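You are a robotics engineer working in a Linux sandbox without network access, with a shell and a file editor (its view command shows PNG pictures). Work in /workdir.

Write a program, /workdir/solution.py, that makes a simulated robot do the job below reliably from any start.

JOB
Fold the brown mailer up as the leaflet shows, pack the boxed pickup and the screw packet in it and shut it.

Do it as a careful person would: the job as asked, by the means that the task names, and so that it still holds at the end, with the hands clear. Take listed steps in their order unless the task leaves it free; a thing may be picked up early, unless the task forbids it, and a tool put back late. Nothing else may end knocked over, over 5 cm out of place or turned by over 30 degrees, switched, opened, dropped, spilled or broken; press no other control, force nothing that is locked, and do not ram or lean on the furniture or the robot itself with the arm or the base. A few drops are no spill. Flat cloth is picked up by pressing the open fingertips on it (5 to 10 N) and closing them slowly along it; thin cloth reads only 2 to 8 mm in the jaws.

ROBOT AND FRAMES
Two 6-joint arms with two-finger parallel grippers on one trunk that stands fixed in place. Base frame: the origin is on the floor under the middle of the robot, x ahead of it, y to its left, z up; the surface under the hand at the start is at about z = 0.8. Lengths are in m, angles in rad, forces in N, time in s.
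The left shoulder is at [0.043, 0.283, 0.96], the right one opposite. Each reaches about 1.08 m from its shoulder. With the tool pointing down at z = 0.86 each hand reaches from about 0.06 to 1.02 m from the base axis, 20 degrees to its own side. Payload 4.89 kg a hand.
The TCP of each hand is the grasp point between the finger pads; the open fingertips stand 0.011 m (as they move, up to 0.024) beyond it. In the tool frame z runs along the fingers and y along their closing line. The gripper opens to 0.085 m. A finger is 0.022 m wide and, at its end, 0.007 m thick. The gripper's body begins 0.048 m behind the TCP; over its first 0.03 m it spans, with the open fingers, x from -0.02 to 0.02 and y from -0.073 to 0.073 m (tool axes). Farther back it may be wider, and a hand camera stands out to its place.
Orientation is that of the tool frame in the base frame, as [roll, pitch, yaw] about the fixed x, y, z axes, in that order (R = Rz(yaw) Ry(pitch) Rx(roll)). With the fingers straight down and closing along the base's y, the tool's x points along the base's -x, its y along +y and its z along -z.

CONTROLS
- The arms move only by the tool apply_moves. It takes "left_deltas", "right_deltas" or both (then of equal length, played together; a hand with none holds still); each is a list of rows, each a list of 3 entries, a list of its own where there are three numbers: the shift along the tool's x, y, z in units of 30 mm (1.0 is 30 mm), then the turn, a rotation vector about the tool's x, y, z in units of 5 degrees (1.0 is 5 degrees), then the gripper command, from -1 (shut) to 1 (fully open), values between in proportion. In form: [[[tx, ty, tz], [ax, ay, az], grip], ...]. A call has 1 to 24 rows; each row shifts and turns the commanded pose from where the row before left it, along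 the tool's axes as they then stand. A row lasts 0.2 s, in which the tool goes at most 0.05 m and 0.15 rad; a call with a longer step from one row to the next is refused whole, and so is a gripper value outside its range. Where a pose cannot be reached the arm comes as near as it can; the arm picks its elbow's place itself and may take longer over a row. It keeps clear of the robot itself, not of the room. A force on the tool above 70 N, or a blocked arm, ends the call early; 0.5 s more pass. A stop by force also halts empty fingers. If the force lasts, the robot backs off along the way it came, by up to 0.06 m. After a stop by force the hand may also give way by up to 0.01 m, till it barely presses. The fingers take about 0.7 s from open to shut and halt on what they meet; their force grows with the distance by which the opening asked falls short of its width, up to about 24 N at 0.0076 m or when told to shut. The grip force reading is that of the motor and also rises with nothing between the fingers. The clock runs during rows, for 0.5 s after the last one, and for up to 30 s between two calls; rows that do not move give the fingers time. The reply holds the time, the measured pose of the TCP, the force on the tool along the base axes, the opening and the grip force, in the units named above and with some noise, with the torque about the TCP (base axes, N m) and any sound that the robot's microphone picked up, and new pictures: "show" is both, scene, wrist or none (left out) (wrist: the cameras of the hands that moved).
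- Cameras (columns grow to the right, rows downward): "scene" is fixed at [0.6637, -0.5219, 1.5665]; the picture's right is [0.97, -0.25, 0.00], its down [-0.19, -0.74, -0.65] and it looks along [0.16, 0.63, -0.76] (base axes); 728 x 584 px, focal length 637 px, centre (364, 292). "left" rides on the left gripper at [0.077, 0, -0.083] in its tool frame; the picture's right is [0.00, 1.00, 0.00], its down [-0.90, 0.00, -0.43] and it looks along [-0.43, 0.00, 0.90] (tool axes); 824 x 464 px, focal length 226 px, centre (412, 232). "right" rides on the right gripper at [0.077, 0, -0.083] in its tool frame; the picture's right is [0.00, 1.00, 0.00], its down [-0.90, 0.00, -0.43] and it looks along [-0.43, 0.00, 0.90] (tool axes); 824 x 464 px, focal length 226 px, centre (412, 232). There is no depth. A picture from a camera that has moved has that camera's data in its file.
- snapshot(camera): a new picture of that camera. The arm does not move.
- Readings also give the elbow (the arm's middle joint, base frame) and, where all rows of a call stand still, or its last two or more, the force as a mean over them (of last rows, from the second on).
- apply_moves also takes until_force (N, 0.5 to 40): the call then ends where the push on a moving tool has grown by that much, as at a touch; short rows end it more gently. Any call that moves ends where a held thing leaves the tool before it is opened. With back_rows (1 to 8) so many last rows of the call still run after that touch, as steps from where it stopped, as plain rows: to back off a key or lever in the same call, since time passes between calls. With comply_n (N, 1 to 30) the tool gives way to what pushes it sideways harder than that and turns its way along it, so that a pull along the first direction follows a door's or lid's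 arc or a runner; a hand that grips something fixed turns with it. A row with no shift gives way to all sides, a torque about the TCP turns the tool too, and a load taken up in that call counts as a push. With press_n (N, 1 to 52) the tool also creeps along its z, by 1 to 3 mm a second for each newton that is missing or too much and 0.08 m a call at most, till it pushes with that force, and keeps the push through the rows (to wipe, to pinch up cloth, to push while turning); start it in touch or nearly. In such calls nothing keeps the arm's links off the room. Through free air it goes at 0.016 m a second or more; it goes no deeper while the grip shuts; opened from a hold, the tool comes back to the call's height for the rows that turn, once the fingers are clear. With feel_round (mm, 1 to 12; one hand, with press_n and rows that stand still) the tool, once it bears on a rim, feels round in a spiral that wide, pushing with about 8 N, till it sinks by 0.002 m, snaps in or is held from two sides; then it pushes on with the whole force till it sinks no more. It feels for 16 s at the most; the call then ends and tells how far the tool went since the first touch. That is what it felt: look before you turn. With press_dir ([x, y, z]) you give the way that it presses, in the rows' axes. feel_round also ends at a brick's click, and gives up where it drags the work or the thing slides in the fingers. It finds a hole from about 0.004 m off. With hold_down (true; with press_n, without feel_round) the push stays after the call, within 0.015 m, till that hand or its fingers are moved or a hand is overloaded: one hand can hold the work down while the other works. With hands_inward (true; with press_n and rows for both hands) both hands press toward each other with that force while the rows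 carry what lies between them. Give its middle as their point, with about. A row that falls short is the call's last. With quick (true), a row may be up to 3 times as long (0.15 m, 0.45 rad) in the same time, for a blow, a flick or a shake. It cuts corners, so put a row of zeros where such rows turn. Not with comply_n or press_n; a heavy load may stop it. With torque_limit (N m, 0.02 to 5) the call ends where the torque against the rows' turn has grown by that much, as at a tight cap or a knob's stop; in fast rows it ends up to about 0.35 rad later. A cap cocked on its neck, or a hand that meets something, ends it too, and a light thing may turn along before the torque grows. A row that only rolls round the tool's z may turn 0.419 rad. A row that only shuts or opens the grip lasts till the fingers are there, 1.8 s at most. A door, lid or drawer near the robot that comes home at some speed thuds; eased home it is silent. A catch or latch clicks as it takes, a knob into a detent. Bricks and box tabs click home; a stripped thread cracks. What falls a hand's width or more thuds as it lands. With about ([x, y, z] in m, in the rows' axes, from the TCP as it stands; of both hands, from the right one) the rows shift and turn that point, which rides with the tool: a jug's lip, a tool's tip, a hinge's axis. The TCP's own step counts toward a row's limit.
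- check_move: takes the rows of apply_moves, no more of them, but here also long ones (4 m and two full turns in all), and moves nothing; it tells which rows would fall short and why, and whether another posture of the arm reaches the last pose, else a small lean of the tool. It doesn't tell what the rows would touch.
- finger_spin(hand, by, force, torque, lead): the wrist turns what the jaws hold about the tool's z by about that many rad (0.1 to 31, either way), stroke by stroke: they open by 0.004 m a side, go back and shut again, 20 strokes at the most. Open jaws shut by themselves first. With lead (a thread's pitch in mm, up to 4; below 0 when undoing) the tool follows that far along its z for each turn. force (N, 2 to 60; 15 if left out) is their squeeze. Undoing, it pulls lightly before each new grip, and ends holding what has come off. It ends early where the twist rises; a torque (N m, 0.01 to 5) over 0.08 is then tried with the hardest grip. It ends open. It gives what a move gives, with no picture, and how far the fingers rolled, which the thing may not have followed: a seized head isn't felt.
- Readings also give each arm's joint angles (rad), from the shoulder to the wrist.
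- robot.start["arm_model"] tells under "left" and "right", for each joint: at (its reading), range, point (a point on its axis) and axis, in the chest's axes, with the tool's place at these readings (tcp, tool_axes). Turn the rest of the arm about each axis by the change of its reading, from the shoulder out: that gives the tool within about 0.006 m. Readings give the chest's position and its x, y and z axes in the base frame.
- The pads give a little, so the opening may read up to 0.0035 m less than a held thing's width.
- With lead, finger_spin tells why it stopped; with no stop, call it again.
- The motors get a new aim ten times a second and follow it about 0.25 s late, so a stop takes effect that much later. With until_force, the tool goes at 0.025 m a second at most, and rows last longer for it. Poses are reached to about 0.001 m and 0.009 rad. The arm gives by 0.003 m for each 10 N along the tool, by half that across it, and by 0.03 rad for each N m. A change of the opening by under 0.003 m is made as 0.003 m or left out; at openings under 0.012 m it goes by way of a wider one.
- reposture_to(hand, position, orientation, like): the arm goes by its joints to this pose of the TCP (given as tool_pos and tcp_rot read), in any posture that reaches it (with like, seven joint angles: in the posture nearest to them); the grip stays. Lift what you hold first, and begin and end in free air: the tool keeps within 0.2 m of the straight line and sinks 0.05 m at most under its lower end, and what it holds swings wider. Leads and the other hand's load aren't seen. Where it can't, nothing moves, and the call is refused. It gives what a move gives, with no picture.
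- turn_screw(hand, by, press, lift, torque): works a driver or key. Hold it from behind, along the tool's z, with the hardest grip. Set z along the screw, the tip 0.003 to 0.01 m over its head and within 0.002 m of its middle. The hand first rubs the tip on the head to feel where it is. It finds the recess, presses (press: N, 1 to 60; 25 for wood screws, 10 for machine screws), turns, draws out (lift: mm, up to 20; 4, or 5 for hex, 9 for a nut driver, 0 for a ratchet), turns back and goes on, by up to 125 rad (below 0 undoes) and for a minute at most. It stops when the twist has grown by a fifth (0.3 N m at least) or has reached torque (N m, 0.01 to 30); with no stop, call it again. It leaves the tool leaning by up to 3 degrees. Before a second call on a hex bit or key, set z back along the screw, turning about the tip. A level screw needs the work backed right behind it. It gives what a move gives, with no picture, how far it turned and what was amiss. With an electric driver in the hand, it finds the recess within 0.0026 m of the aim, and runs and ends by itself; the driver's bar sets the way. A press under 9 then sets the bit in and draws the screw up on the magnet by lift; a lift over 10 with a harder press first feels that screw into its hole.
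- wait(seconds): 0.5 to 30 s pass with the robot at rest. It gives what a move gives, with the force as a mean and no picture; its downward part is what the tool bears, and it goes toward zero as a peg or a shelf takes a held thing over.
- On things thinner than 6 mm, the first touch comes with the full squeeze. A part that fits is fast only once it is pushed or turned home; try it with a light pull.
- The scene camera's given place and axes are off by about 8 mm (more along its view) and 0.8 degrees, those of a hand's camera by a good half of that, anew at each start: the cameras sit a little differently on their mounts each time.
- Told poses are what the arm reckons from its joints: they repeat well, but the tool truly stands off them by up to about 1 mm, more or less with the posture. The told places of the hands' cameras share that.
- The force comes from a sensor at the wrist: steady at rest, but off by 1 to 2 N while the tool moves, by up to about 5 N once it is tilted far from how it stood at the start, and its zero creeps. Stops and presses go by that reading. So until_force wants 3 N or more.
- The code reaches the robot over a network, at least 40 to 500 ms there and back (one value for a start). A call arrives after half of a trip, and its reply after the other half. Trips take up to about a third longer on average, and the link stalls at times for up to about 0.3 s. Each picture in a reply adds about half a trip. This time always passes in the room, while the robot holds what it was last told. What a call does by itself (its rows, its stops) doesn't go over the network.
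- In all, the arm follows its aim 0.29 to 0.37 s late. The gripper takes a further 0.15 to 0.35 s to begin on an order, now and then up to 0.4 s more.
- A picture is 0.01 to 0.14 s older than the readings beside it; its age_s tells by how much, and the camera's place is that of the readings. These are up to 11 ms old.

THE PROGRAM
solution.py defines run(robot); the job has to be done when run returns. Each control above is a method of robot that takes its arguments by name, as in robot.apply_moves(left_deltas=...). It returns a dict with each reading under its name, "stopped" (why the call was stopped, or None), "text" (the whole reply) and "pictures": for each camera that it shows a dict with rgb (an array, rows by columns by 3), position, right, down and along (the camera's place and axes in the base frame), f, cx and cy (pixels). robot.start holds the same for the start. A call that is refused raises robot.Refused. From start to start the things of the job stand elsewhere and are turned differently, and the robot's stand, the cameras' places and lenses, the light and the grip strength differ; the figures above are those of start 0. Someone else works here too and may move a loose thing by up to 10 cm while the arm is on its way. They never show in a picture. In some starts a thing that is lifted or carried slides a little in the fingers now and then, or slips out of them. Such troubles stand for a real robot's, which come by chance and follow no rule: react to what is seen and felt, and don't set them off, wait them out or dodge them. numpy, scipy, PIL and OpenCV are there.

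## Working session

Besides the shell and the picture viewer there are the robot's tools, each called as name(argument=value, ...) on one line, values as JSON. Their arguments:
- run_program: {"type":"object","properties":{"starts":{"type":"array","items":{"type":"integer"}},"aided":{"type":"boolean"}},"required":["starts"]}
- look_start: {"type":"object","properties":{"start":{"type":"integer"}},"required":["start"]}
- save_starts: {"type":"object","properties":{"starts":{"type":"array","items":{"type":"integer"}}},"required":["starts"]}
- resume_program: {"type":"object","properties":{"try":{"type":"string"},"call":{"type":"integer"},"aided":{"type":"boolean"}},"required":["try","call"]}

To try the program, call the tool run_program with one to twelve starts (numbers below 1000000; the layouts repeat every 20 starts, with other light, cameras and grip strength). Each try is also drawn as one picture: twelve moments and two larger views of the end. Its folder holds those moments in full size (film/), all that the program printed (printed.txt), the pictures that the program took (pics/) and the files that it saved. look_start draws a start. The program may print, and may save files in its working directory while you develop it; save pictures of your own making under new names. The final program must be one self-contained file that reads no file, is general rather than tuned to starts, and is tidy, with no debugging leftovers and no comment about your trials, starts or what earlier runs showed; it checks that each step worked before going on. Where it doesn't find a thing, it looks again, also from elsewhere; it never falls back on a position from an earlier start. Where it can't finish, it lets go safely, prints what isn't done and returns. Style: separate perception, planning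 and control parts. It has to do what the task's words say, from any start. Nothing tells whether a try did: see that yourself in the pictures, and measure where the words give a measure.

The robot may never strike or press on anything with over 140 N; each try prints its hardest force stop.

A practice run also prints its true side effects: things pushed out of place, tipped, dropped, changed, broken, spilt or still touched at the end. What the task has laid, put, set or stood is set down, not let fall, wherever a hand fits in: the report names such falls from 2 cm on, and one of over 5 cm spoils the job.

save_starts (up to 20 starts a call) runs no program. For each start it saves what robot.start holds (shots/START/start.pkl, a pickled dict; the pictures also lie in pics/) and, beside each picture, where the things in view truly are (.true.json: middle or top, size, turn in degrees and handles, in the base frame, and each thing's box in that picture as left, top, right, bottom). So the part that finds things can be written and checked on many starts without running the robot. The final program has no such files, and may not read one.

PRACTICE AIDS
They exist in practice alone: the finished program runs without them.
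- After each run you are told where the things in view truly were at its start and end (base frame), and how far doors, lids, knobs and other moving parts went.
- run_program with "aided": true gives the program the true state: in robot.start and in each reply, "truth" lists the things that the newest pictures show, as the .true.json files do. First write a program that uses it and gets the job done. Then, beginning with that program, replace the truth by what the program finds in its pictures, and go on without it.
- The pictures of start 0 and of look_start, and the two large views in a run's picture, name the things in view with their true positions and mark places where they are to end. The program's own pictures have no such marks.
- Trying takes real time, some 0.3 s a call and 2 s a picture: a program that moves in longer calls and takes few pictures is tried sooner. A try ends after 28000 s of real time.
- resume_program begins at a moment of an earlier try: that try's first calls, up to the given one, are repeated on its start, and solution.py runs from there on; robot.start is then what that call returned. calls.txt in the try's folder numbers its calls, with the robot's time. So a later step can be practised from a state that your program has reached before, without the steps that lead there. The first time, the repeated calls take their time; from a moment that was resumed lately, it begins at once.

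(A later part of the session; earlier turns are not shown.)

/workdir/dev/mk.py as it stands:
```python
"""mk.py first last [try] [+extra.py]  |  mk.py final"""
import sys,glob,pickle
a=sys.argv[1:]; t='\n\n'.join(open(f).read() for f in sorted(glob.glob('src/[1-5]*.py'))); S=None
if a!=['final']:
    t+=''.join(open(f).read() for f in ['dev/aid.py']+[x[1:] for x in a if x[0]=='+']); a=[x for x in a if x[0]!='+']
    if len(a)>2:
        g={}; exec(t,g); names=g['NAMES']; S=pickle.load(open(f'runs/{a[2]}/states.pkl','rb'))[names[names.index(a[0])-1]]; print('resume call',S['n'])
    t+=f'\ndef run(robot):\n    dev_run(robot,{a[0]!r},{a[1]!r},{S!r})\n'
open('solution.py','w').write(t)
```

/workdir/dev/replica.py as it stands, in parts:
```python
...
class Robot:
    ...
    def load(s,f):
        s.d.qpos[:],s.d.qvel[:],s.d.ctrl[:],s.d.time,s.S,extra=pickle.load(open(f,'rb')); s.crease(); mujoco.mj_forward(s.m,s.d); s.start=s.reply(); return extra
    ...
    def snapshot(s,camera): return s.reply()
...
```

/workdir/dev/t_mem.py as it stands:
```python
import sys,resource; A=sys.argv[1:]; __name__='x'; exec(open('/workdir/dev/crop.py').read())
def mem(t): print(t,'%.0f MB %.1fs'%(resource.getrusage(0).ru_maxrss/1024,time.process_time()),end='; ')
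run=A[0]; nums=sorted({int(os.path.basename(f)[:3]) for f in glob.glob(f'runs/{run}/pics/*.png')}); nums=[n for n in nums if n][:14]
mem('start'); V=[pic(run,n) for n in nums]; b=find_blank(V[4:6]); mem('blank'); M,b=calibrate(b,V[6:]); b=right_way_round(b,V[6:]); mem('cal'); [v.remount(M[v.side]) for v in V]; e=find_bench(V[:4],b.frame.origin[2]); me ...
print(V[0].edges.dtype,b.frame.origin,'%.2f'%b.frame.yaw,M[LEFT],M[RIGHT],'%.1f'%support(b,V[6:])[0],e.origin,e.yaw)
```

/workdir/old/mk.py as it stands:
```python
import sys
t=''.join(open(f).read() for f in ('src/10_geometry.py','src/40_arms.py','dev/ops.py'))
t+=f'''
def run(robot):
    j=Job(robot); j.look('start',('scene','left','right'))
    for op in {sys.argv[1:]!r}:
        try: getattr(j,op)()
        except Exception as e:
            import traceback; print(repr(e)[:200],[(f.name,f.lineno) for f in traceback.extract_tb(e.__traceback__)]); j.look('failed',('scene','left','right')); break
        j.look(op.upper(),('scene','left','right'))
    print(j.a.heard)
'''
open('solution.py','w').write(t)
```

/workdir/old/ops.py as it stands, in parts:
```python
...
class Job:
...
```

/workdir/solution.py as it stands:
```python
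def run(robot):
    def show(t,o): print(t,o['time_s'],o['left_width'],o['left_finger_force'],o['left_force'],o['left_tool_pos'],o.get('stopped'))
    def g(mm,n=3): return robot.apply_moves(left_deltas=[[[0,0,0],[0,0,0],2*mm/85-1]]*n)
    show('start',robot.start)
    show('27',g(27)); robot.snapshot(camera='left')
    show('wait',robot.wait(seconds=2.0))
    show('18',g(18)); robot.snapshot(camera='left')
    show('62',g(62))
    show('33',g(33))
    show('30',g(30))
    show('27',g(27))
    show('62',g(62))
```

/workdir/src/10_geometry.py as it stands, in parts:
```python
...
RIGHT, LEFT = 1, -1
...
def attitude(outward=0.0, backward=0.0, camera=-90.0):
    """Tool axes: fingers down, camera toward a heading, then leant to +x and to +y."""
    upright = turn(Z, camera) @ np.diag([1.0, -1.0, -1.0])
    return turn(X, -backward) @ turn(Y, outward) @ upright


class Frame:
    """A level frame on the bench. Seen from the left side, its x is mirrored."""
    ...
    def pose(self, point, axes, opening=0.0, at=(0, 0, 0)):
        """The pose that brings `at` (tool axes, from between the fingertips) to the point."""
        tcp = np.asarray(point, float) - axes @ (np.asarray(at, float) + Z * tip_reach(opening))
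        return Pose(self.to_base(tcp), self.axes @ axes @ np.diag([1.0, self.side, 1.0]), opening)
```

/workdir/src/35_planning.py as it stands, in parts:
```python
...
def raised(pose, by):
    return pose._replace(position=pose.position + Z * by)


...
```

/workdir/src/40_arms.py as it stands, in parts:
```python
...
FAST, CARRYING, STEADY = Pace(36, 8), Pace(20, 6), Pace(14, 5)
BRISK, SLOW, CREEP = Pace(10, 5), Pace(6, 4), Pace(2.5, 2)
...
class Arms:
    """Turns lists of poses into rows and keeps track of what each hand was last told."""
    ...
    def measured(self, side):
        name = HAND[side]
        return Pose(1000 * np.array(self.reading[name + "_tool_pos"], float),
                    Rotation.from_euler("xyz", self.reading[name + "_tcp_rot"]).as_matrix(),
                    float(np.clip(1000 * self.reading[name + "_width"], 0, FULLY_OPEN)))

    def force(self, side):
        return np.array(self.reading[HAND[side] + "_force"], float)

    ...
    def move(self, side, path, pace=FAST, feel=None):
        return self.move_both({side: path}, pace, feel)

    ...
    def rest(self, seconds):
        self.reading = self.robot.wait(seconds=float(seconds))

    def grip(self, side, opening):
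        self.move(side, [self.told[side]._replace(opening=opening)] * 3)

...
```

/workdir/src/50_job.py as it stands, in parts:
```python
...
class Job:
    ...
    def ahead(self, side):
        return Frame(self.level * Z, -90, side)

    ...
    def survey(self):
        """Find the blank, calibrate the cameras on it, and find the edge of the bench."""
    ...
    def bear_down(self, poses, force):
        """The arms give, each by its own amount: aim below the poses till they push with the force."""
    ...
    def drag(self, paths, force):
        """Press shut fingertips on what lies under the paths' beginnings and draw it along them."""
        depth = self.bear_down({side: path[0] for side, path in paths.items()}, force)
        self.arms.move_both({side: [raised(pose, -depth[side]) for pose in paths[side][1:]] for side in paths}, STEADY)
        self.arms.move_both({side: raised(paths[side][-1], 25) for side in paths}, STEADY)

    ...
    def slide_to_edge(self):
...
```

resume_program(try="060_start10916", call=469, aided=true)

```text
start 10916: the program ran to its end; ended at 1248 s after 10 calls; force stops 0; side effects: none; picture: runs/061_start10916/film.png
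truly, at the start (base frame, m): brown mailer middle [0.639, -0.18, 0.801], turned 58.0 degrees; boxed pickup middle [0.795, 0.111, 0.809], turned -97.0 degrees; brown mailer inside top [0.636, -0.178, 0.803], turned 58.0 degrees; screw packet middle [0.807, -0.28, 0.808], turned -63.0 degrees; brown mailer left inner wall middle [0.542, -0.335, 0.801], turned to -0.0 degrees (shut 90.0, open 0.0); brown mailer left wall top middle [0.559, -0.308, 0.801], turned to -0.0 degrees (shut 90.0, open 0.0); brown mailer left outer wall middle [0.576, -0.28, 0.801], turned to -0.0 degrees (shut 90.0, open 0.0); brown mailer left back ear middle [0.52, -0.229, 0.801], turned to 0.0 degrees (shut 90.0, open 0.0); brown mailer left front ear middle [0.646, -0.308, 0.801], turned to -0.0 degrees (shut 90.0, open 0.0); brown mailer left lid wing middle [0.46, -0.183, 0.801], turned to 0.0 degrees (shut 90.0, open 0.0); brown mailer back wall middle [0.574, -0.139, 0.801], turned to -0.0 degrees (shut 90.0, open 0.0); brown mailer right lid wing middle [0.564, -0.017, 0.801], turned to 0.0 degrees (shut 90.0, open 0.0); brown mailer front wall middle [0.703, -0.22, 0.801], turned to -0.0 degrees (shut 90.0, open 0.0); brown mailer lid middle [0.512, -0.1, 0.801], turned to -0.0 degrees (shut 90.0, open 0.0); brown mailer right back ear middle [0.632, -0.051, 0.801], turned to 0.0 degrees (shut 90.0, open 0.0); brown mailer tuck flap middle [0.452, -0.062, 0.801], turned to -0.0 degrees (shut 90.0, open 0.0)
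truly, at the end (base frame, m): brown mailer middle [0.504, 0.003, 0.801], turned -88.0 degrees; boxed pickup middle [0.801, 0.11, 0.809], turned -101.0 degrees; brown mailer inside top [0.508, 0.004, 0.803], turned -88.0 degrees; screw packet middle [0.807, -0.28, 0.808], turned -63.0 degrees; bench tuner switch middle [0.912, 0.148, 0.845], turned to -0.0 degrees (shut 0.0, open 50.0); brown mailer right lid wing middle [0.576, -0.093, 0.899], turned to 0.1 degrees (shut 90.0, open 0.0); brown mailer right wall top middle [0.506, -0.082, 0.86], turned to 92.7 degrees (shut 90.0, open 0.0); brown mailer tuck flap middle [0.609, 0.006, 0.961], turned to -1.5 degrees (shut 90.0, open 0.0); brown mailer right outer wall middle [0.506, -0.085, 0.831], turned to 89.5 degrees (shut 90.0, open 0.0); brown mailer left lid wing middle [0.57, 0.103, 0.899], turned to 0.7 degrees (shut 90.0, open 0.0); brown mailer lid middle [0.573, 0.005, 0.9], turned to -28.8 degrees (shut 90.0, open 0.0); brown mailer back wall middle [0.551, 0.005, 0.831], turned to 89.2 degrees (shut 90.0, open 0.0); brown mailer left back ear middle [0.528, 0.089, 0.83], turned to 89.4 degrees (shut 90.0, open 0.0); battery tester middle [0.975, 0.332, 0.865], turned -92.0 degrees; brown mailer front wall middle [0.458, 0.002, 0.831], turned to 90.7 degrees (shut 90.0, open 0.0); brown mailer left outer wall middle [0.501, 0.092, 0.831], turned to 89.5 degrees (shut 90.0, open 0.0)
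truly, parts that move: brown mailer left inner wall turns from 90 (shut) to 0 (open) degrees: -0 at the start, -0 to 109.5 on the way, 85.3 at the end; brown mailer left wall top turns from 90 (shut) to 0 (open) degrees: -0 at the start, -0.4 to 98.1 on the way, 94 at the end; brown mailer left outer wall turns from 90 (shut) to 0 (open) degrees: -0 at the start, -0 to 90.4 on the way, 89.5 at the end; brown mailer left back ear turns from 90 (shut) to 0 (open) degrees: 0 at the start, -13.1 to 163.2 on the way, 89.4 at the end; brown mailer left front ear turns from 90 (shut) to 0 (open) degrees: -0 at the start, -18.3 to 161.1 on the way, 89.4 at the end; brown mailer left lid wing turns from 90 (shut) to 0 (open) degrees: 0 at the start, 0 to 1 on the way, 0.7 at the end; brown mailer back wall turns from 90 (shut) to 0 (open) degrees: -0 at the start, -0 to 142.4 on the way, 89.2 at the end; brown mailer right lid wing turns from 90 (shut) to 0 (open) degrees: 0 at the start, 0 to 0.1 on the way, 0.1 at the end
start 1232.5 0.0635 0.0 [0.2, -0.2, 0.6] [0.797, 0.1109, 0.8404] None
27 1234.4 0.0275 0.4 [-0.3, 0.1, 2.8] [0.7967, 0.1113, 0.8415] None
wait 1237.2 0.0275 0.4 [-0.5, 0.5, 2.5] [0.7967, 0.1113, 0.8415] None
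18 1238.9 0.0176 0.2 [0.0, 0.4, 3.5] [0.7968, 0.1113, 0.842] None
62 1241.0 0.0625 0.1 [-0.3, 0.6, 0.3] [0.7969, 0.1111, 0.8405] None
33 1242.9 0.0337 0.5 [0.2, 0.7, 1.7] [0.7969, 0.111, 0.8409] None
30 1244.3 0.0308 0.9 [-0.2, 0.7, 2.8] [0.7969, 0.1109, 0.8411] None
27 1245.6 0.0268 0.4 [0.0, 0.5, 3.5] [0.7972, 0.1109, 0.8415] None
62 1247.6 0.0616 0.1 [-0.4, 0.2, 0.3] [0.7974, 0.111, 0.8406] None
```

```bash
cd /workdir && python3 dev/mk.py final && cat dev/crop.py && python3 dev/t_mem.py 060_start10916
```

```text
"""crop.py run x y pics... : crops round a place"""
exec(open('/workdir/dev/pt.py').read())
def pic(run,n,mount=np.zeros(6)):
    f=glob.glob(f'/workdir/runs/{run}/pics/{int(n):03d}_*.png')[0]; j=json.load(open(f[:-3]+'json')); j['rgb']=cv2.imread(f)[:,:,::-1].copy()
    return View(LEFT if 'left' in f else RIGHT,j,mount)
if __name__=='__main__':
    run=sys.argv[1]; c=np.array([float(sys.argv[2]),float(sys.argv[3]),870]); ims=[]
    for n in sys.argv[4:]:
        v=pic(run,n); u=v.project(c); im=cv2.getRectSubPix(v.rgb[:,:,::-1].copy(),(220,190),tuple(map(float,u)))
        im=cv2.resize((255*(im/255)**.75).astype('u1'),None,fx=1.8,fy=1.8,interpolation=cv2.INTER_CUBIC); cv2.putText(im,n,(4,16),0,.5,(255,255,255)); ims.append(im)
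    tile(ims,cols=4)
start 94 MB 0.7s; blank 274 MB 6.3s; cal 438 MB 16.2s; bench 531 MB 20.4s; float32 [ 638.6 -180.   801.4] 57.84 [ 3.3  3.9  3.4 -0.1  0.3 -0.8] [ 3.9  0.3 -1.6  0.2  0.1  0.2] 391.3 [296.9  -8.3 801.4] -91.5999999999996
```

```bash
cd /workdir && cat > dev/t_drift.py <<'E'
import sys; A=sys.argv[1:]; __name__='x'; exec(open('/workdir/dev/crop.py').read())
for run in A:
    out={LEFT:[],RIGHT:[]}
    for f in sorted(glob.glob(f'runs/{run}/pics/*.json')):
        if 'true' in f or 'scene' in f: continue
        j=json.load(open(f)); side=LEFT if 'left' in f else RIGHT
        p=Frame((500,0,800),-90,side).pose((195,20,195),attitude(28,-5),0)
        al=p.axes@np.array([-.43,0,.9]); al/=np.linalg.norm(al)
        if np.degrees(np.arccos(min(1,al@j['along'])))<4 and abs(np.array(j['right'])@p.axes[:,1])>.995:
            z=(p.position+p.axes@(77,0,-83))[2]
            out[side].append((int(os.path.basename(f)[:3]),j['position'][2]*1000-z,np.array([j[k] for k in('right','down','along')])))
    print(run,end=' ')
    for s,o in out.items():
        z0=o[0][1]; last=0; t=[]
        for n,z,R in o:
            if abs(z-z0-last)>1.2: last=z-z0; t.append('#%d %+.1f (%.1f deg)'%(n,last,np.linalg.norm(Rotation.from_matrix(R.T@o[0][2]).as_rotvec(degrees=True))))
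        print(HAND[s],len(o),t,end=' ')
    print()
E
python3 dev/t_drift.py $(ls runs | grep -E '^0(53|59|60)' | grep -v -E '4309|6511')
```

```text
053_start25 left 39 ['#313 +1.2 (0.4 deg)', '#347 -0.4 (0.2 deg)'] right 40 ['#222 +1.6 (0.1 deg)', '#346 -0.1 (0.4 deg)', '#420 +1.3 (0.1 deg)', '#509 -0.1 (0.2 deg)', '#546 +1.4 (0.3 deg)'] 
053_start28 left 33 ['#274 +1.3 (0.3 deg)', '#297 +2.5 (0.2 deg)', '#385 +4.0 (0.3 deg)', '#437 +0.6 (0.3 deg)', '#501 +1.9 (0.4 deg)'] right 37 ['#220 +1.9 (0.3 deg)', '#384 +3.8 (0.4 deg)', '#461 +1.0 (0.5 deg)', '#500 -0.3 (0.4 deg)'] 
053_start33 left 35 ['#59 +1.6 (0.3 deg)', '#524 +2.9 (0.4 deg)'] right 38 ['#96 +1.3 (0.1 deg)', '#207 +3.2 (0.3 deg)', '#336 -0.6 (0.2 deg)', '#417 +0.6 (0.3 deg)', '#507 -0.6 (0.5 deg)', '#559 +1.7 (0.5 deg)'] 
053_start35 left 36 ['#62 -2.0 (0.2 deg)', '#77 -3.2 (0.3 deg)', '#95 -4.7 (0.2 deg)', '#203 -3.5 (0.4 deg)', '#379 +0.7 (0.3 deg)', '#542 +1.9 (0.4 deg)'] right 40 ['#61 -2.2 (0.4 deg)', '#94 -4.3 (0.4 deg)', '#271 -3.1 (0.4 deg)', '#378 +0.5 (0.2 deg)', '#589 +2.5 (0.5 deg)'] 
059_start145 left 34 ['#79 -1.5 (0.1 deg)', '#347 +0.9 (0.1 deg)', '#424 +2.2 (0.2 deg)', '#449 +0.5 (0.1 deg)', '#561 +2.0 (0.3 deg)'] right 37 ['#78 -1.9 (0.4 deg)', '#217 +0.6 (0.3 deg)', '#476 -0.8 (0.5 deg)', '#549 -2.2 (0.7 deg)'] 
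059_start247 left 35 ['#367 +1.4 (0.3 deg)', '#427 -0.7 (0.2 deg)', '#514 +0.7 (0.3 deg)'] right 39 ['#280 +1.3 (0.4 deg)', '#388 +2.5 (0.1 deg)', '#426 +0.5 (0.2 deg)'] 
059_start28 left 33 ['#154 +1.4 (0.2 deg)', '#360 +3.6 (0.1 deg)', '#437 +0.5 (0.3 deg)'] right 37 ['#61 +1.4 (0.1 deg)', '#209 +3.0 (0.2 deg)', '#359 +4.2 (0.1 deg)', '#461 +0.3 (0.4 deg)'] 
059_start352 left 30 ['#43 +2.0 (0.1 deg)', '#358 +0.3 (0.2 deg)', '#446 +1.6 (0.4 deg)'] right 33 ['#42 +1.9 (0.3 deg)', '#178 +3.4 (0.2 deg)', '#205 +4.9 (0.3 deg)', '#298 +0.2 (0.1 deg)', '#400 +1.4 (0.2 deg)', '#425 -0.2 (0.3 deg)'] 
059_start437 left 35 ['#364 +1.3 (0.7 deg)', '#420 -0.8 (0.2 deg)', '#518 +0.8 (0.3 deg)'] right 39 ['#60 +1.2 (0.3 deg)', '#249 +3.0 (0.7 deg)', '#419 +1.1 (0.5 deg)'] 
059_start560 left 36 ['#164 +1.3 (0.4 deg)', '#276 +2.8 (0.2 deg)', '#366 +0.3 (0.2 deg)', '#423 -0.9 (0.1 deg)', '#474 +0.5 (0.2 deg)', '#518 -0.7 (0.7 deg)'] right 40 ['#106 +1.3 (0.3 deg)', '#233 +3.5 (0.4 deg)', '#365 +0.1 (0.1 deg)', '#593 +2.1 (0.2 deg)'] 
059_start661 left 34 ['#59 +1.7 (0.2 deg)', '#169 +3.3 (0.1 deg)', '#357 +0.4 (0.2 deg)'] right 38 ['#93 +1.6 (0.1 deg)', '#294 +3.1 (0.5 deg)', '#356 +0.2 (0.3 deg)', '#501 -1.2 (0.5 deg)'] 
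059_start783 left 35 ['#77 -1.4 (0.2 deg)', '#122 -3.4 (0.1 deg)', '#247 -1.9 (0.4 deg)', '#379 -0.7 (0.4 deg)', '#457 +1.0 (0.7 deg)', '#545 +2.2 (0.7 deg)'] right 39 ['#76 -1.8 (0.2 deg)', '#104 -3.2 (0.4 deg)', '#231 -1.8 (0.3 deg)', '#378 +0.1 (0.3 deg)'] 
060_start1002 left 37 ['#60 +2.2 (0.2 deg)', '#97 +4.3 (0.6 deg)', '#331 +5.6 (0.4 deg)', '#415 +6.9 (0.2 deg)', '#465 -0.2 (0.4 deg)'] right 41 ['#41 +1.8 (0.3 deg)', '#59 +3.5 (0.3 deg)', '#95 +6.2 (0.3 deg)', '#263 +7.4 (0.5 deg)', '#392 +8.6 (0.7 deg)', '#464 +0.9 (0.4 deg)', '#618 -0.3 (0.5 deg)'] 
060_start10916 left 28 ['#42 +1.7 (0.3 deg)', '#61 +3.3 (0.4 deg)', '#98 +5.7 (0.4 deg)', '#290 +7.2 (0.5 deg)', '#457 +9.4 (0.4 deg)', '#513 +11.0 (0.4 deg)'] right 33 ['#41 +2.3 (0.2 deg)', '#60 +3.6 (0.4 deg)', '#78 +4.9 (0.3 deg)', '#116 +6.9 (0.5 deg)', '#193 +5.5 (0.3 deg)', '#248 +7.7 (0.3 deg)', '#378 +9.3 (0.8 deg)', '#456 +10.9 (0.8 deg)', '#512 +9.7 (0.5 deg)'] 
060_start12018 left 33 ['#44 +1.4 (0.2 deg)', '#306 +3.6 (0.1 deg)', '#344 +0.0 (0.2 deg)', '#470 +1.5 (0.1 deg)'] right 37 ['#141 +1.4 (0.4 deg)', '#227 +3.0 (0.4 deg)', '#343 -0.5 (0.3 deg)', '#531 -2.0 (0.7 deg)', '#546 -0.6 (0.9 deg)'] 
060_start13119 left 35 ['#42 +1.3 (0.3 deg)', '#77 +3.3 (0.2 deg)', '#330 +4.8 (0.4 deg)', '#368 +1.1 (0.4 deg)', '#611 +2.7 (0.6 deg)'] right 39 ['#58 +1.4 (0.2 deg)', '#76 +2.8 (0.4 deg)', '#238 +4.4 (0.5 deg)', '#367 +0.2 (0.4 deg)', '#522 -1.0 (0.3 deg)'] 
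060_start2104 left 36 ['#42 +1.7 (0.2 deg)', '#60 +2.9 (0.2 deg)', '#94 +4.8 (0.2 deg)', '#149 +6.0 (0.4 deg)', '#237 +4.8 (0.2 deg)', '#351 +7.2 (0.2 deg)', '#393 +0.5 (0.3 deg)'] right 40 ['#41 +1.9 (0.3 deg)', '#59 +3.1 (0.4 deg)', '#76 +4.7 (0.3 deg)', '#93 +6.0 (0.2 deg)', '#260 +7.5 (0.1 deg)', '#392 +0.4 (0.4 deg)', '#450 +1.7 (0.6 deg)'] 
060_start3206 left 31 ['#364 +1.7 (0.6 deg)', '#407 -0.1 (0.5 deg)', '#471 +1.1 (0.7 deg)'] right 35 ['#177 +2.6 (0.3 deg)', '#306 +0.3 (0.1 deg)', '#434 -0.9 (0.2 deg)'] 
060_start5410 left 36 ['#63 +2.3 (0.1 deg)', '#154 +3.6 (0.2 deg)', '#246 +2.2 (0.4 deg)', '#289 +3.9 (0.4 deg)', '#375 +5.5 (0.4 deg)', '#436 -0.4 (0.2 deg)'] right 40 ['#62 +1.3 (0.4 deg)', '#81 +3.4 (0.3 deg)', '#260 +5.0 (0.1 deg)', '#336 +6.9 (0.4 deg)', '#435 -0.9 (0.3 deg)', '#522 +0.6 (0.4 deg)'] 
060_start7613 left 33 ['#250 +1.3 (0.4 deg)', '#415 +0.0 (0.2 deg)', '#503 +2.5 (0.4 deg)', '#526 +1.1 (0.2 deg)'] right 37 ['#205 +2.4 (0.1 deg)', '#334 +0.7 (0.2 deg)', '#463 -0.5 (0.3 deg)'] 
060_start8714 left 31 ['#61 +2.1 (0.1 deg)', '#272 +3.4 (0.2 deg)', '#308 -0.1 (0.1 deg)'] right 35 ['#60 +1.7 (0.2 deg)', '#271 +3.8 (0.5 deg)', '#307 +0.6 (0.3 deg)', '#330 +1.8 (0.4 deg)', '#366 -0.1 (0.4 deg)', '#434 -1.4 (0.0 deg)', '#510 +0.1 (0.1 deg)'] 
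060_start9815 left 36 ['#92 -2.5 (0.1 deg)', '#121 -1.2 (0.2 deg)', '#154 +0.3 (0.1 deg)', '#428 +1.8 (0.5 deg)', '#472 +0.4 (0.7 deg)', '#535 +2.3 (0.7 deg)', '#584 +0.9 (0.9 deg)'] right 40 ['#75 -1.2 (0.4 deg)', '#157 +0.0 (0.4 deg)', '#243 +1.4 (0.4 deg)'] 
```

```bash
cd /workdir
python3 dev/mk.py final && cat >> solution.py <<'E'

def run(robot):
    np.set_printoptions(precision=1,suppress=True)
    j=Job(robot); a=j.arms; s=LEFT
    def d():
        m,t=a.measured(s),a.told[s]
        return '%s %.2f F%.0f'%(m.position-t.position,np.linalg.norm(Rotation.from_matrix(t.axes.T@m.axes).as_rotvec(degrees=True)),a.force(s)[2])
    def show(t):
        x=d(); a.rest(1); print(t,x,'->',d())
    f=j.ahead(s)
    show('start')
    for p,l in (((190,430,290),(10,10)),((190,640,280),(10,-20)),((90,500,130),(25,0,0)),((190,500,110),(25,0,-170)),((195,520,195),(28,-5))):
        a.move(s,f.pose(p,attitude(*l))); show('fast')
    P=f.pose((150,500,0),attitude())
    a.move(s,raised(P,60)); show('above')
    a.move(s,raised(P,25),STEADY); show('25')
    for k in range(2):
        print(j.bear_down({s:P},10),d()); a.move(s,raised(P,25),STEADY); show('bear')
    for k in range(2):
        a.move(s,raised(P,45),CREEP);a.move(s,raised(P,25),STEADY); show('creep')
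    Q=f.pose((150,420,0),attitude())
    j.drag({s:[P,Q]},10); show('drag')
    j.drag({s:[Q,P]},10); show('drag')
    for o in (60,0): a.grip(s,o); show('grip')
    a.move(s,raised(P,-5),CREEP,feel=5); print(d()); a.move(s,raised(P,25),STEADY); show('feel')
    a.move(s,f.pose((195,520,195),attitude(28,-5))); show('fast')
    print([k for k in robot.snapshot(camera='left')])
E
```

```text
(no output)
```

resume_program(try="060_start10916", call=2)

```text
start 10916: the program crashed; ended at 76 s after 43 calls; force stops 1, the hardest at 90 N; side effects: none; picture: runs/062_start10916/film.png
truly, at the start (base frame, m): brown mailer middle [0.639, -0.18, 0.801], turned 58.0 degrees; boxed pickup middle [0.795, 0.111, 0.809], turned -97.0 degrees; brown mailer inside top [0.636, -0.178, 0.803], turned 58.0 degrees; screw packet middle [0.807, -0.28, 0.808], turned -63.0 degrees; brown mailer left inner wall middle [0.542, -0.335, 0.801], turned to -0.0 degrees (shut 90.0, open 0.0); brown mailer left wall top middle [0.559, -0.308, 0.801], turned to -0.0 degrees (shut 90.0, open 0.0); brown mailer left outer wall middle [0.576, -0.28, 0.801], turned to -0.0 degrees (shut 90.0, open 0.0); brown mailer left back ear middle [0.52, -0.229, 0.801], turned to 0.0 degrees (shut 90.0, open 0.0); brown mailer left front ear middle [0.646, -0.308, 0.801], turned to -0.0 degrees (shut 90.0, open 0.0); brown mailer left lid wing middle [0.46, -0.183, 0.801], turned to 0.0 degrees (shut 90.0, open 0.0); brown mailer back wall middle [0.574, -0.139, 0.801], turned to -0.0 degrees (shut 90.0, open 0.0); brown mailer right lid wing middle [0.564, -0.017, 0.801], turned to 0.0 degrees (shut 90.0, open 0.0); brown mailer front wall middle [0.703, -0.22, 0.801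], turned to -0.0 degrees (shut 90.0, open 0.0); brown mailer lid middle [0.512, -0.1, 0.801], turned to -0.0 degrees (shut 90.0, open 0.0); brown mailer right back ear middle [0.632, -0.051, 0.801], turned to 0.0 degrees (shut 90.0, open 0.0); brown mailer tuck flap middle [0.452, -0.062, 0.801], turned to -0.0 degrees (shut 90.0, open 0.0)
truly, at the end (base frame, m): brown mailer middle [0.639, -0.18, 0.801], turned 58.0 degrees; boxed pickup middle [0.795, 0.111, 0.809], turned -97.0 degrees; brown mailer inside top [0.636, -0.178, 0.803], turned 58.0 degrees; screw packet middle [0.807, -0.28, 0.808], turned -63.0 degrees; brown mailer tuck flap middle [0.452, -0.062, 0.801], turned to -0.0 degrees (shut 90.0, open 0.0); brown mailer right lid wing middle [0.564, -0.017, 0.801], turned to 0.0 degrees (shut 90.0, open 0.0); brown mailer lid middle [0.512, -0.1, 0.801], turned to -0.0 degrees (shut 90.0, open 0.0); brown mailer right back ear middle [0.632, -0.051, 0.801], turned to 0.0 degrees (shut 90.0, open 0.0); brown mailer left lid wing middle [0.46, -0.183, 0.801], turned to 0.0 degrees (shut 90.0, open 0.0); brown mailer left back ear middle [0.52, -0.229, 0.801], turned to 0.0 degrees (shut 90.0, open 0.0); brown mailer back wall middle [0.574, -0.139, 0.801], turned to -0.0 degrees (shut 90.0, open 0.0); brown mailer left outer wall middle [0.576, -0.28, 0.801], turned to -0.0 degrees (shut 90.0, open 0.0); brown mailer left wall top middle [0.559, -0.308, 0.801], turned to -0.0 degrees (shut 90.0, open 0.0); brown mailer left inner wall middle [0.542, -0.335, 0.801], turned to -0.0 degrees (shut 90.0, open 0.0); brown mailer right wall top middle [0.719, -0.052, 0.801], turned to -0.0 degrees (shut 90.0, open 0.0); brown mailer right inner wall middle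 [0.736, -0.025, 0.801], turned to -0.0 degrees (shut 90.0, open 0.0)
truly, parts that move: brown mailer left inner wall turns from 90 (shut) to 0 (open) degrees: -0 at the start, -0 to -0 on the way, -0 at the end; brown mailer left wall top turns from 90 (shut) to 0 (open) degrees: -0 at the start, -0 to -0 on the way, -0 at the end; brown mailer left outer wall turns from 90 (shut) to 0 (open) degrees: -0 at the start, -0 to -0 on the way, -0 at the end; brown mailer left back ear turns from 90 (shut) to 0 (open) degrees: 0 at the start, 0 to 0 on the way, 0 at the end; brown mailer left front ear turns from 90 (shut) to 0 (open) degrees: -0 at the start, -0 to -0 on the way, -0 at the end; brown mailer left lid wing turns from 90 (shut) to 0 (open) degrees: 0 at the start, 0 to 0 on the way, 0 at the end; brown mailer back wall turns from 90 (shut) to 0 (open) degrees: -0 at the start, -0 to -0 on the way, -0 at the end; brown mailer right lid wing turns from 90 (shut) to 0 (open) degrees: 0 at the start, 0 to 0 on the way, 0 at the end
start [0. 0. 0.] 0.00 F0 -> [ 0.2 -0.2  0.1] 0.06 F0
fast [-0.3  0.1  0.2] 0.20 F0 -> [-0.3  0.1  0.2] 0.20 F0
fast [-0.4 -0.3 -0. ] 0.36 F2 -> [-0.   0.1  0.2] 0.25 F1
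fast [0.  0.1 0.2] 0.27 F1 -> [-0.1  0.1  0.3] 0.22 F1
fast [-0.5 -0.1  0.7] 0.25 F1 -> [-0.5 -0.3  0.5] 0.13 F1
fast [-0.3  0.   0.3] 0.35 F0 -> [-0.3 -0.1  0.1] 0.45 F0
above [-0.1  0.1 -0.4] 0.10 F1 -> [ 0.1  0.3 -0.2] 0.05 F1
25 [ 0.1 -0.2  0.5] 0.05 F2 -> [ 0.2 -0.1  0.4] 0.05 F2
{-1: np.float64(4.434047214737323)} [-0.1 -0.1  3.9] 0.05 F11
bear [-0.5  0.1  0.4] 0.05 F1 -> [-0.4  0.1  0.5] 0.05 F0
{-1: np.float64(4.538074435690381)} [-0.6 -0.2  4.1] 0.05 F12
bear [-0.9 -0.1  0.3] 0.05 F0 -> [-0.7 -0.1  0.3] 0.05 F0
creep [-0.4 -0.2  0.1] 0.05 F0 -> [-0.4 -0.2  0.3] 0.05 F0
creep [-0.2 -0.2 -0. ] 0.05 F1 -> [-0.1 -0.2  0.2] 0.05 F1
drag [-0.6  0.3  0.1] 0.04 F1 -> [-0.5  0.3 -0. ] 0.04 F1
Traceback (most recent call last):
  File "solution.py", line 1485, in run
    j.drag({s:[Q,P]},10); show('drag')
    ~~~~~~^^^^^^^^^^^^^^
  File "solution.py", line 1086, in drag
    self.arms.move_both({side: [raised(pose, -depth[side]) for pose in paths[side][1:]] for side in paths}, STEADY)
    ~~~~~~~~~~~~~~~~~~~^^^^^^^^^^^^^^^^^^^^^^^^^^^^^^^^^^^^^^^^^^^^^^^^^^^^^^^^^^^^^^^^^^^^^^^^^^^^^^^^^^^^^^^^^^^^
  File "solution.py", line 912, in move_both
    raise Trouble(stop)
<run_path>.Trouble: stopped in row 3 (left hand): the force on the tool passed its limit at 90 N (the readings are from after the stop); the commanded pose is now the measured one
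```

```bash
cd /workdir
python3 dev/mk.py final && cat >> solution.py <<'E'

def run(robot):
    np.set_printoptions(precision=1,suppress=True)
    j=Job(robot); a=j.arms; out=open('drift.txt','w'); mb=a.move_both
    import traceback
    def d(s):
        m,t=a.measured(s),a.told[s]
        return '%s %.2f F%.0f'%(m.position-t.position,np.linalg.norm(Rotation.from_matrix(t.axes.T@m.axes).as_rotvec(degrees=True)),a.force(s)[2])
    def logged(*x,**k):
        r=mb(*x,**k); print([f.name for f in traceback.extract_stack()][-3:-1],a.reading['time_s'],d(LEFT),d(RIGHT),[l for l in a.reading['text'].splitlines() if not re.match('left_|right_|time|chest',l)],file=out,flush=True); return r
    a.move_both=logged
    j.survey(); j.slide_to_edge()
E
```

```text
(no output)
```

resume_program(try="060_start10916", call=2)

```text
start 10916: the program ran to its end; ended at 244 s after 126 calls; force stops 0; side effects: none; picture: runs/063_start10916/film.png
truly, at the start (base frame, m): brown mailer middle [0.639, -0.18, 0.801], turned 58.0 degrees; boxed pickup middle [0.795, 0.111, 0.809], turned -97.0 degrees; brown mailer inside top [0.636, -0.178, 0.803], turned 58.0 degrees; screw packet middle [0.807, -0.28, 0.808], turned -63.0 degrees; brown mailer left inner wall middle [0.542, -0.335, 0.801], turned to -0.0 degrees (shut 90.0, open 0.0); brown mailer left wall top middle [0.559, -0.308, 0.801], turned to -0.0 degrees (shut 90.0, open 0.0); brown mailer left outer wall middle [0.576, -0.28, 0.801], turned to -0.0 degrees (shut 90.0, open 0.0); brown mailer left back ear middle [0.52, -0.229, 0.801], turned to 0.0 degrees (shut 90.0, open 0.0); brown mailer left front ear middle [0.646, -0.308, 0.801], turned to -0.0 degrees (shut 90.0, open 0.0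); brown mailer left lid wing middle [0.46, -0.183, 0.801], turned to 0.0 degrees (shut 90.0, open 0.0); brown mailer back wall middle [0.574, -0.139, 0.801], turned to -0.0 degrees (shut 90.0, open 0.0); brown mailer right lid wing middle [0.564, -0.017, 0.801], turned to 0.0 degrees (shut 90.0, open 0.0); brown mailer front wall middle [0.703, -0.22, 0.801], turned to -0.0 degrees (shut 90.0, open 0.0); brown mailer lid middle [0.512, -0.1, 0.801], turned to -0.0 degrees (shut 90.0, open 0.0); brown mailer right back ear middle [0.632, -0.051, 0.801], turned to 0.0 degrees (shut 90.0, open 0.0); brown mailer tuck flap middle [0.452, -0.062, 0.801], turned to -0.0 degrees (shut 90.0, open 0.0)
truly, at the end (base frame, m): brown mailer middle [0.366, 0.0, 0.802], turned -92.0 degrees; boxed pickup middle [0.795, 0.111, 0.809], turned -97.0 degrees; brown mailer inside top [0.37, 0.0, 0.803], turned -92.0 degrees; screw packet middle [0.807, -0.28, 0.808], turned -63.0 degrees; brown mailer left inner wall middle [0.372, 0.183, 0.802], turned to 0.0 degrees (shut 90.0, open 0.0); brown mailer right inner wall middle [0.361, -0.183, 0.802], turned to 0.0 degrees (shut 90.0, open 0.0); brown mailer left wall top middle [0.371, 0.151, 0.802], turned to 0.0 degrees (shut 90.0, open 0.0); brown mailer right wall top middle [0.362, -0.151, 0.802], turned to 0.0 degrees (shut 90.0, open 0.0); brown mailer left outer wall middle [0.37, 0.118, 0.802], turned to 0.0 degrees (shut 90.0, open 0.0); brown mailer right back ear middle [0.438, -0.107, 0.802], turned to 0.1 degrees (shut 90.0, open 0.0); brown mailer right outer wall middle [0.363, -0.118, 0.802], turned to 0.0 degrees (shut 90.0, open 0.0); brown mailer left back ear middle [0.444, 0.103, 0.802], turned to 0.0 degrees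 (shut 90.0, open 0.0); brown mailer right lid wing middle [0.513, -0.102, 0.802], turned to 0.1 degrees (shut 90.0, open 0.0); brown mailer left lid wing middle [0.519, 0.094, 0.802], turned to 0.1 degrees (shut 90.0, open 0.0); brown mailer left front ear middle [0.295, 0.107, 0.802], turned to 0.0 degrees (shut 90.0, open 0.0); brown mailer right front ear middle [0.289, -0.103, 0.802], turned to 0.1 degrees (shut 90.0, open 0.0)
truly, parts that move: brown mailer left inner wall turns from 90 (shut) to 0 (open) degrees: -0 at the start, -0 to -0 on the way, 0 at the end; brown mailer left wall top turns from 90 (shut) to 0 (open) degrees: -0 at the start, -0 to -0 on the way, 0 at the end; brown mailer left outer wall turns from 90 (shut) to 0 (open) degrees: -0 at the start, -0 to -0 on the way, 0 at the end; brown mailer left back ear turns from 90 (shut) to 0 (open) degrees: 0 at the start, 0 to 0.2 on the way, 0 at the end; brown mailer left front ear turns from 90 (shut) to 0 (open) degrees: -0 at the start, -0 to -0 on the way, 0 at the end; brown mailer left lid wing turns from 90 (shut) to 0 (open) degrees: 0 at the start, 0 to 0.1 on the way, 0.1 at the end; brown mailer back wall turns from 90 (shut) to 0 (open) degrees: -0 at the start, -0 to -0 on the way, 0 at the end; brown mailer right lid wing turns from 90 (shut) to 0 (open) degrees: 0 at the start, 0 to 0.1 on the way, 0.1 at the end
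```

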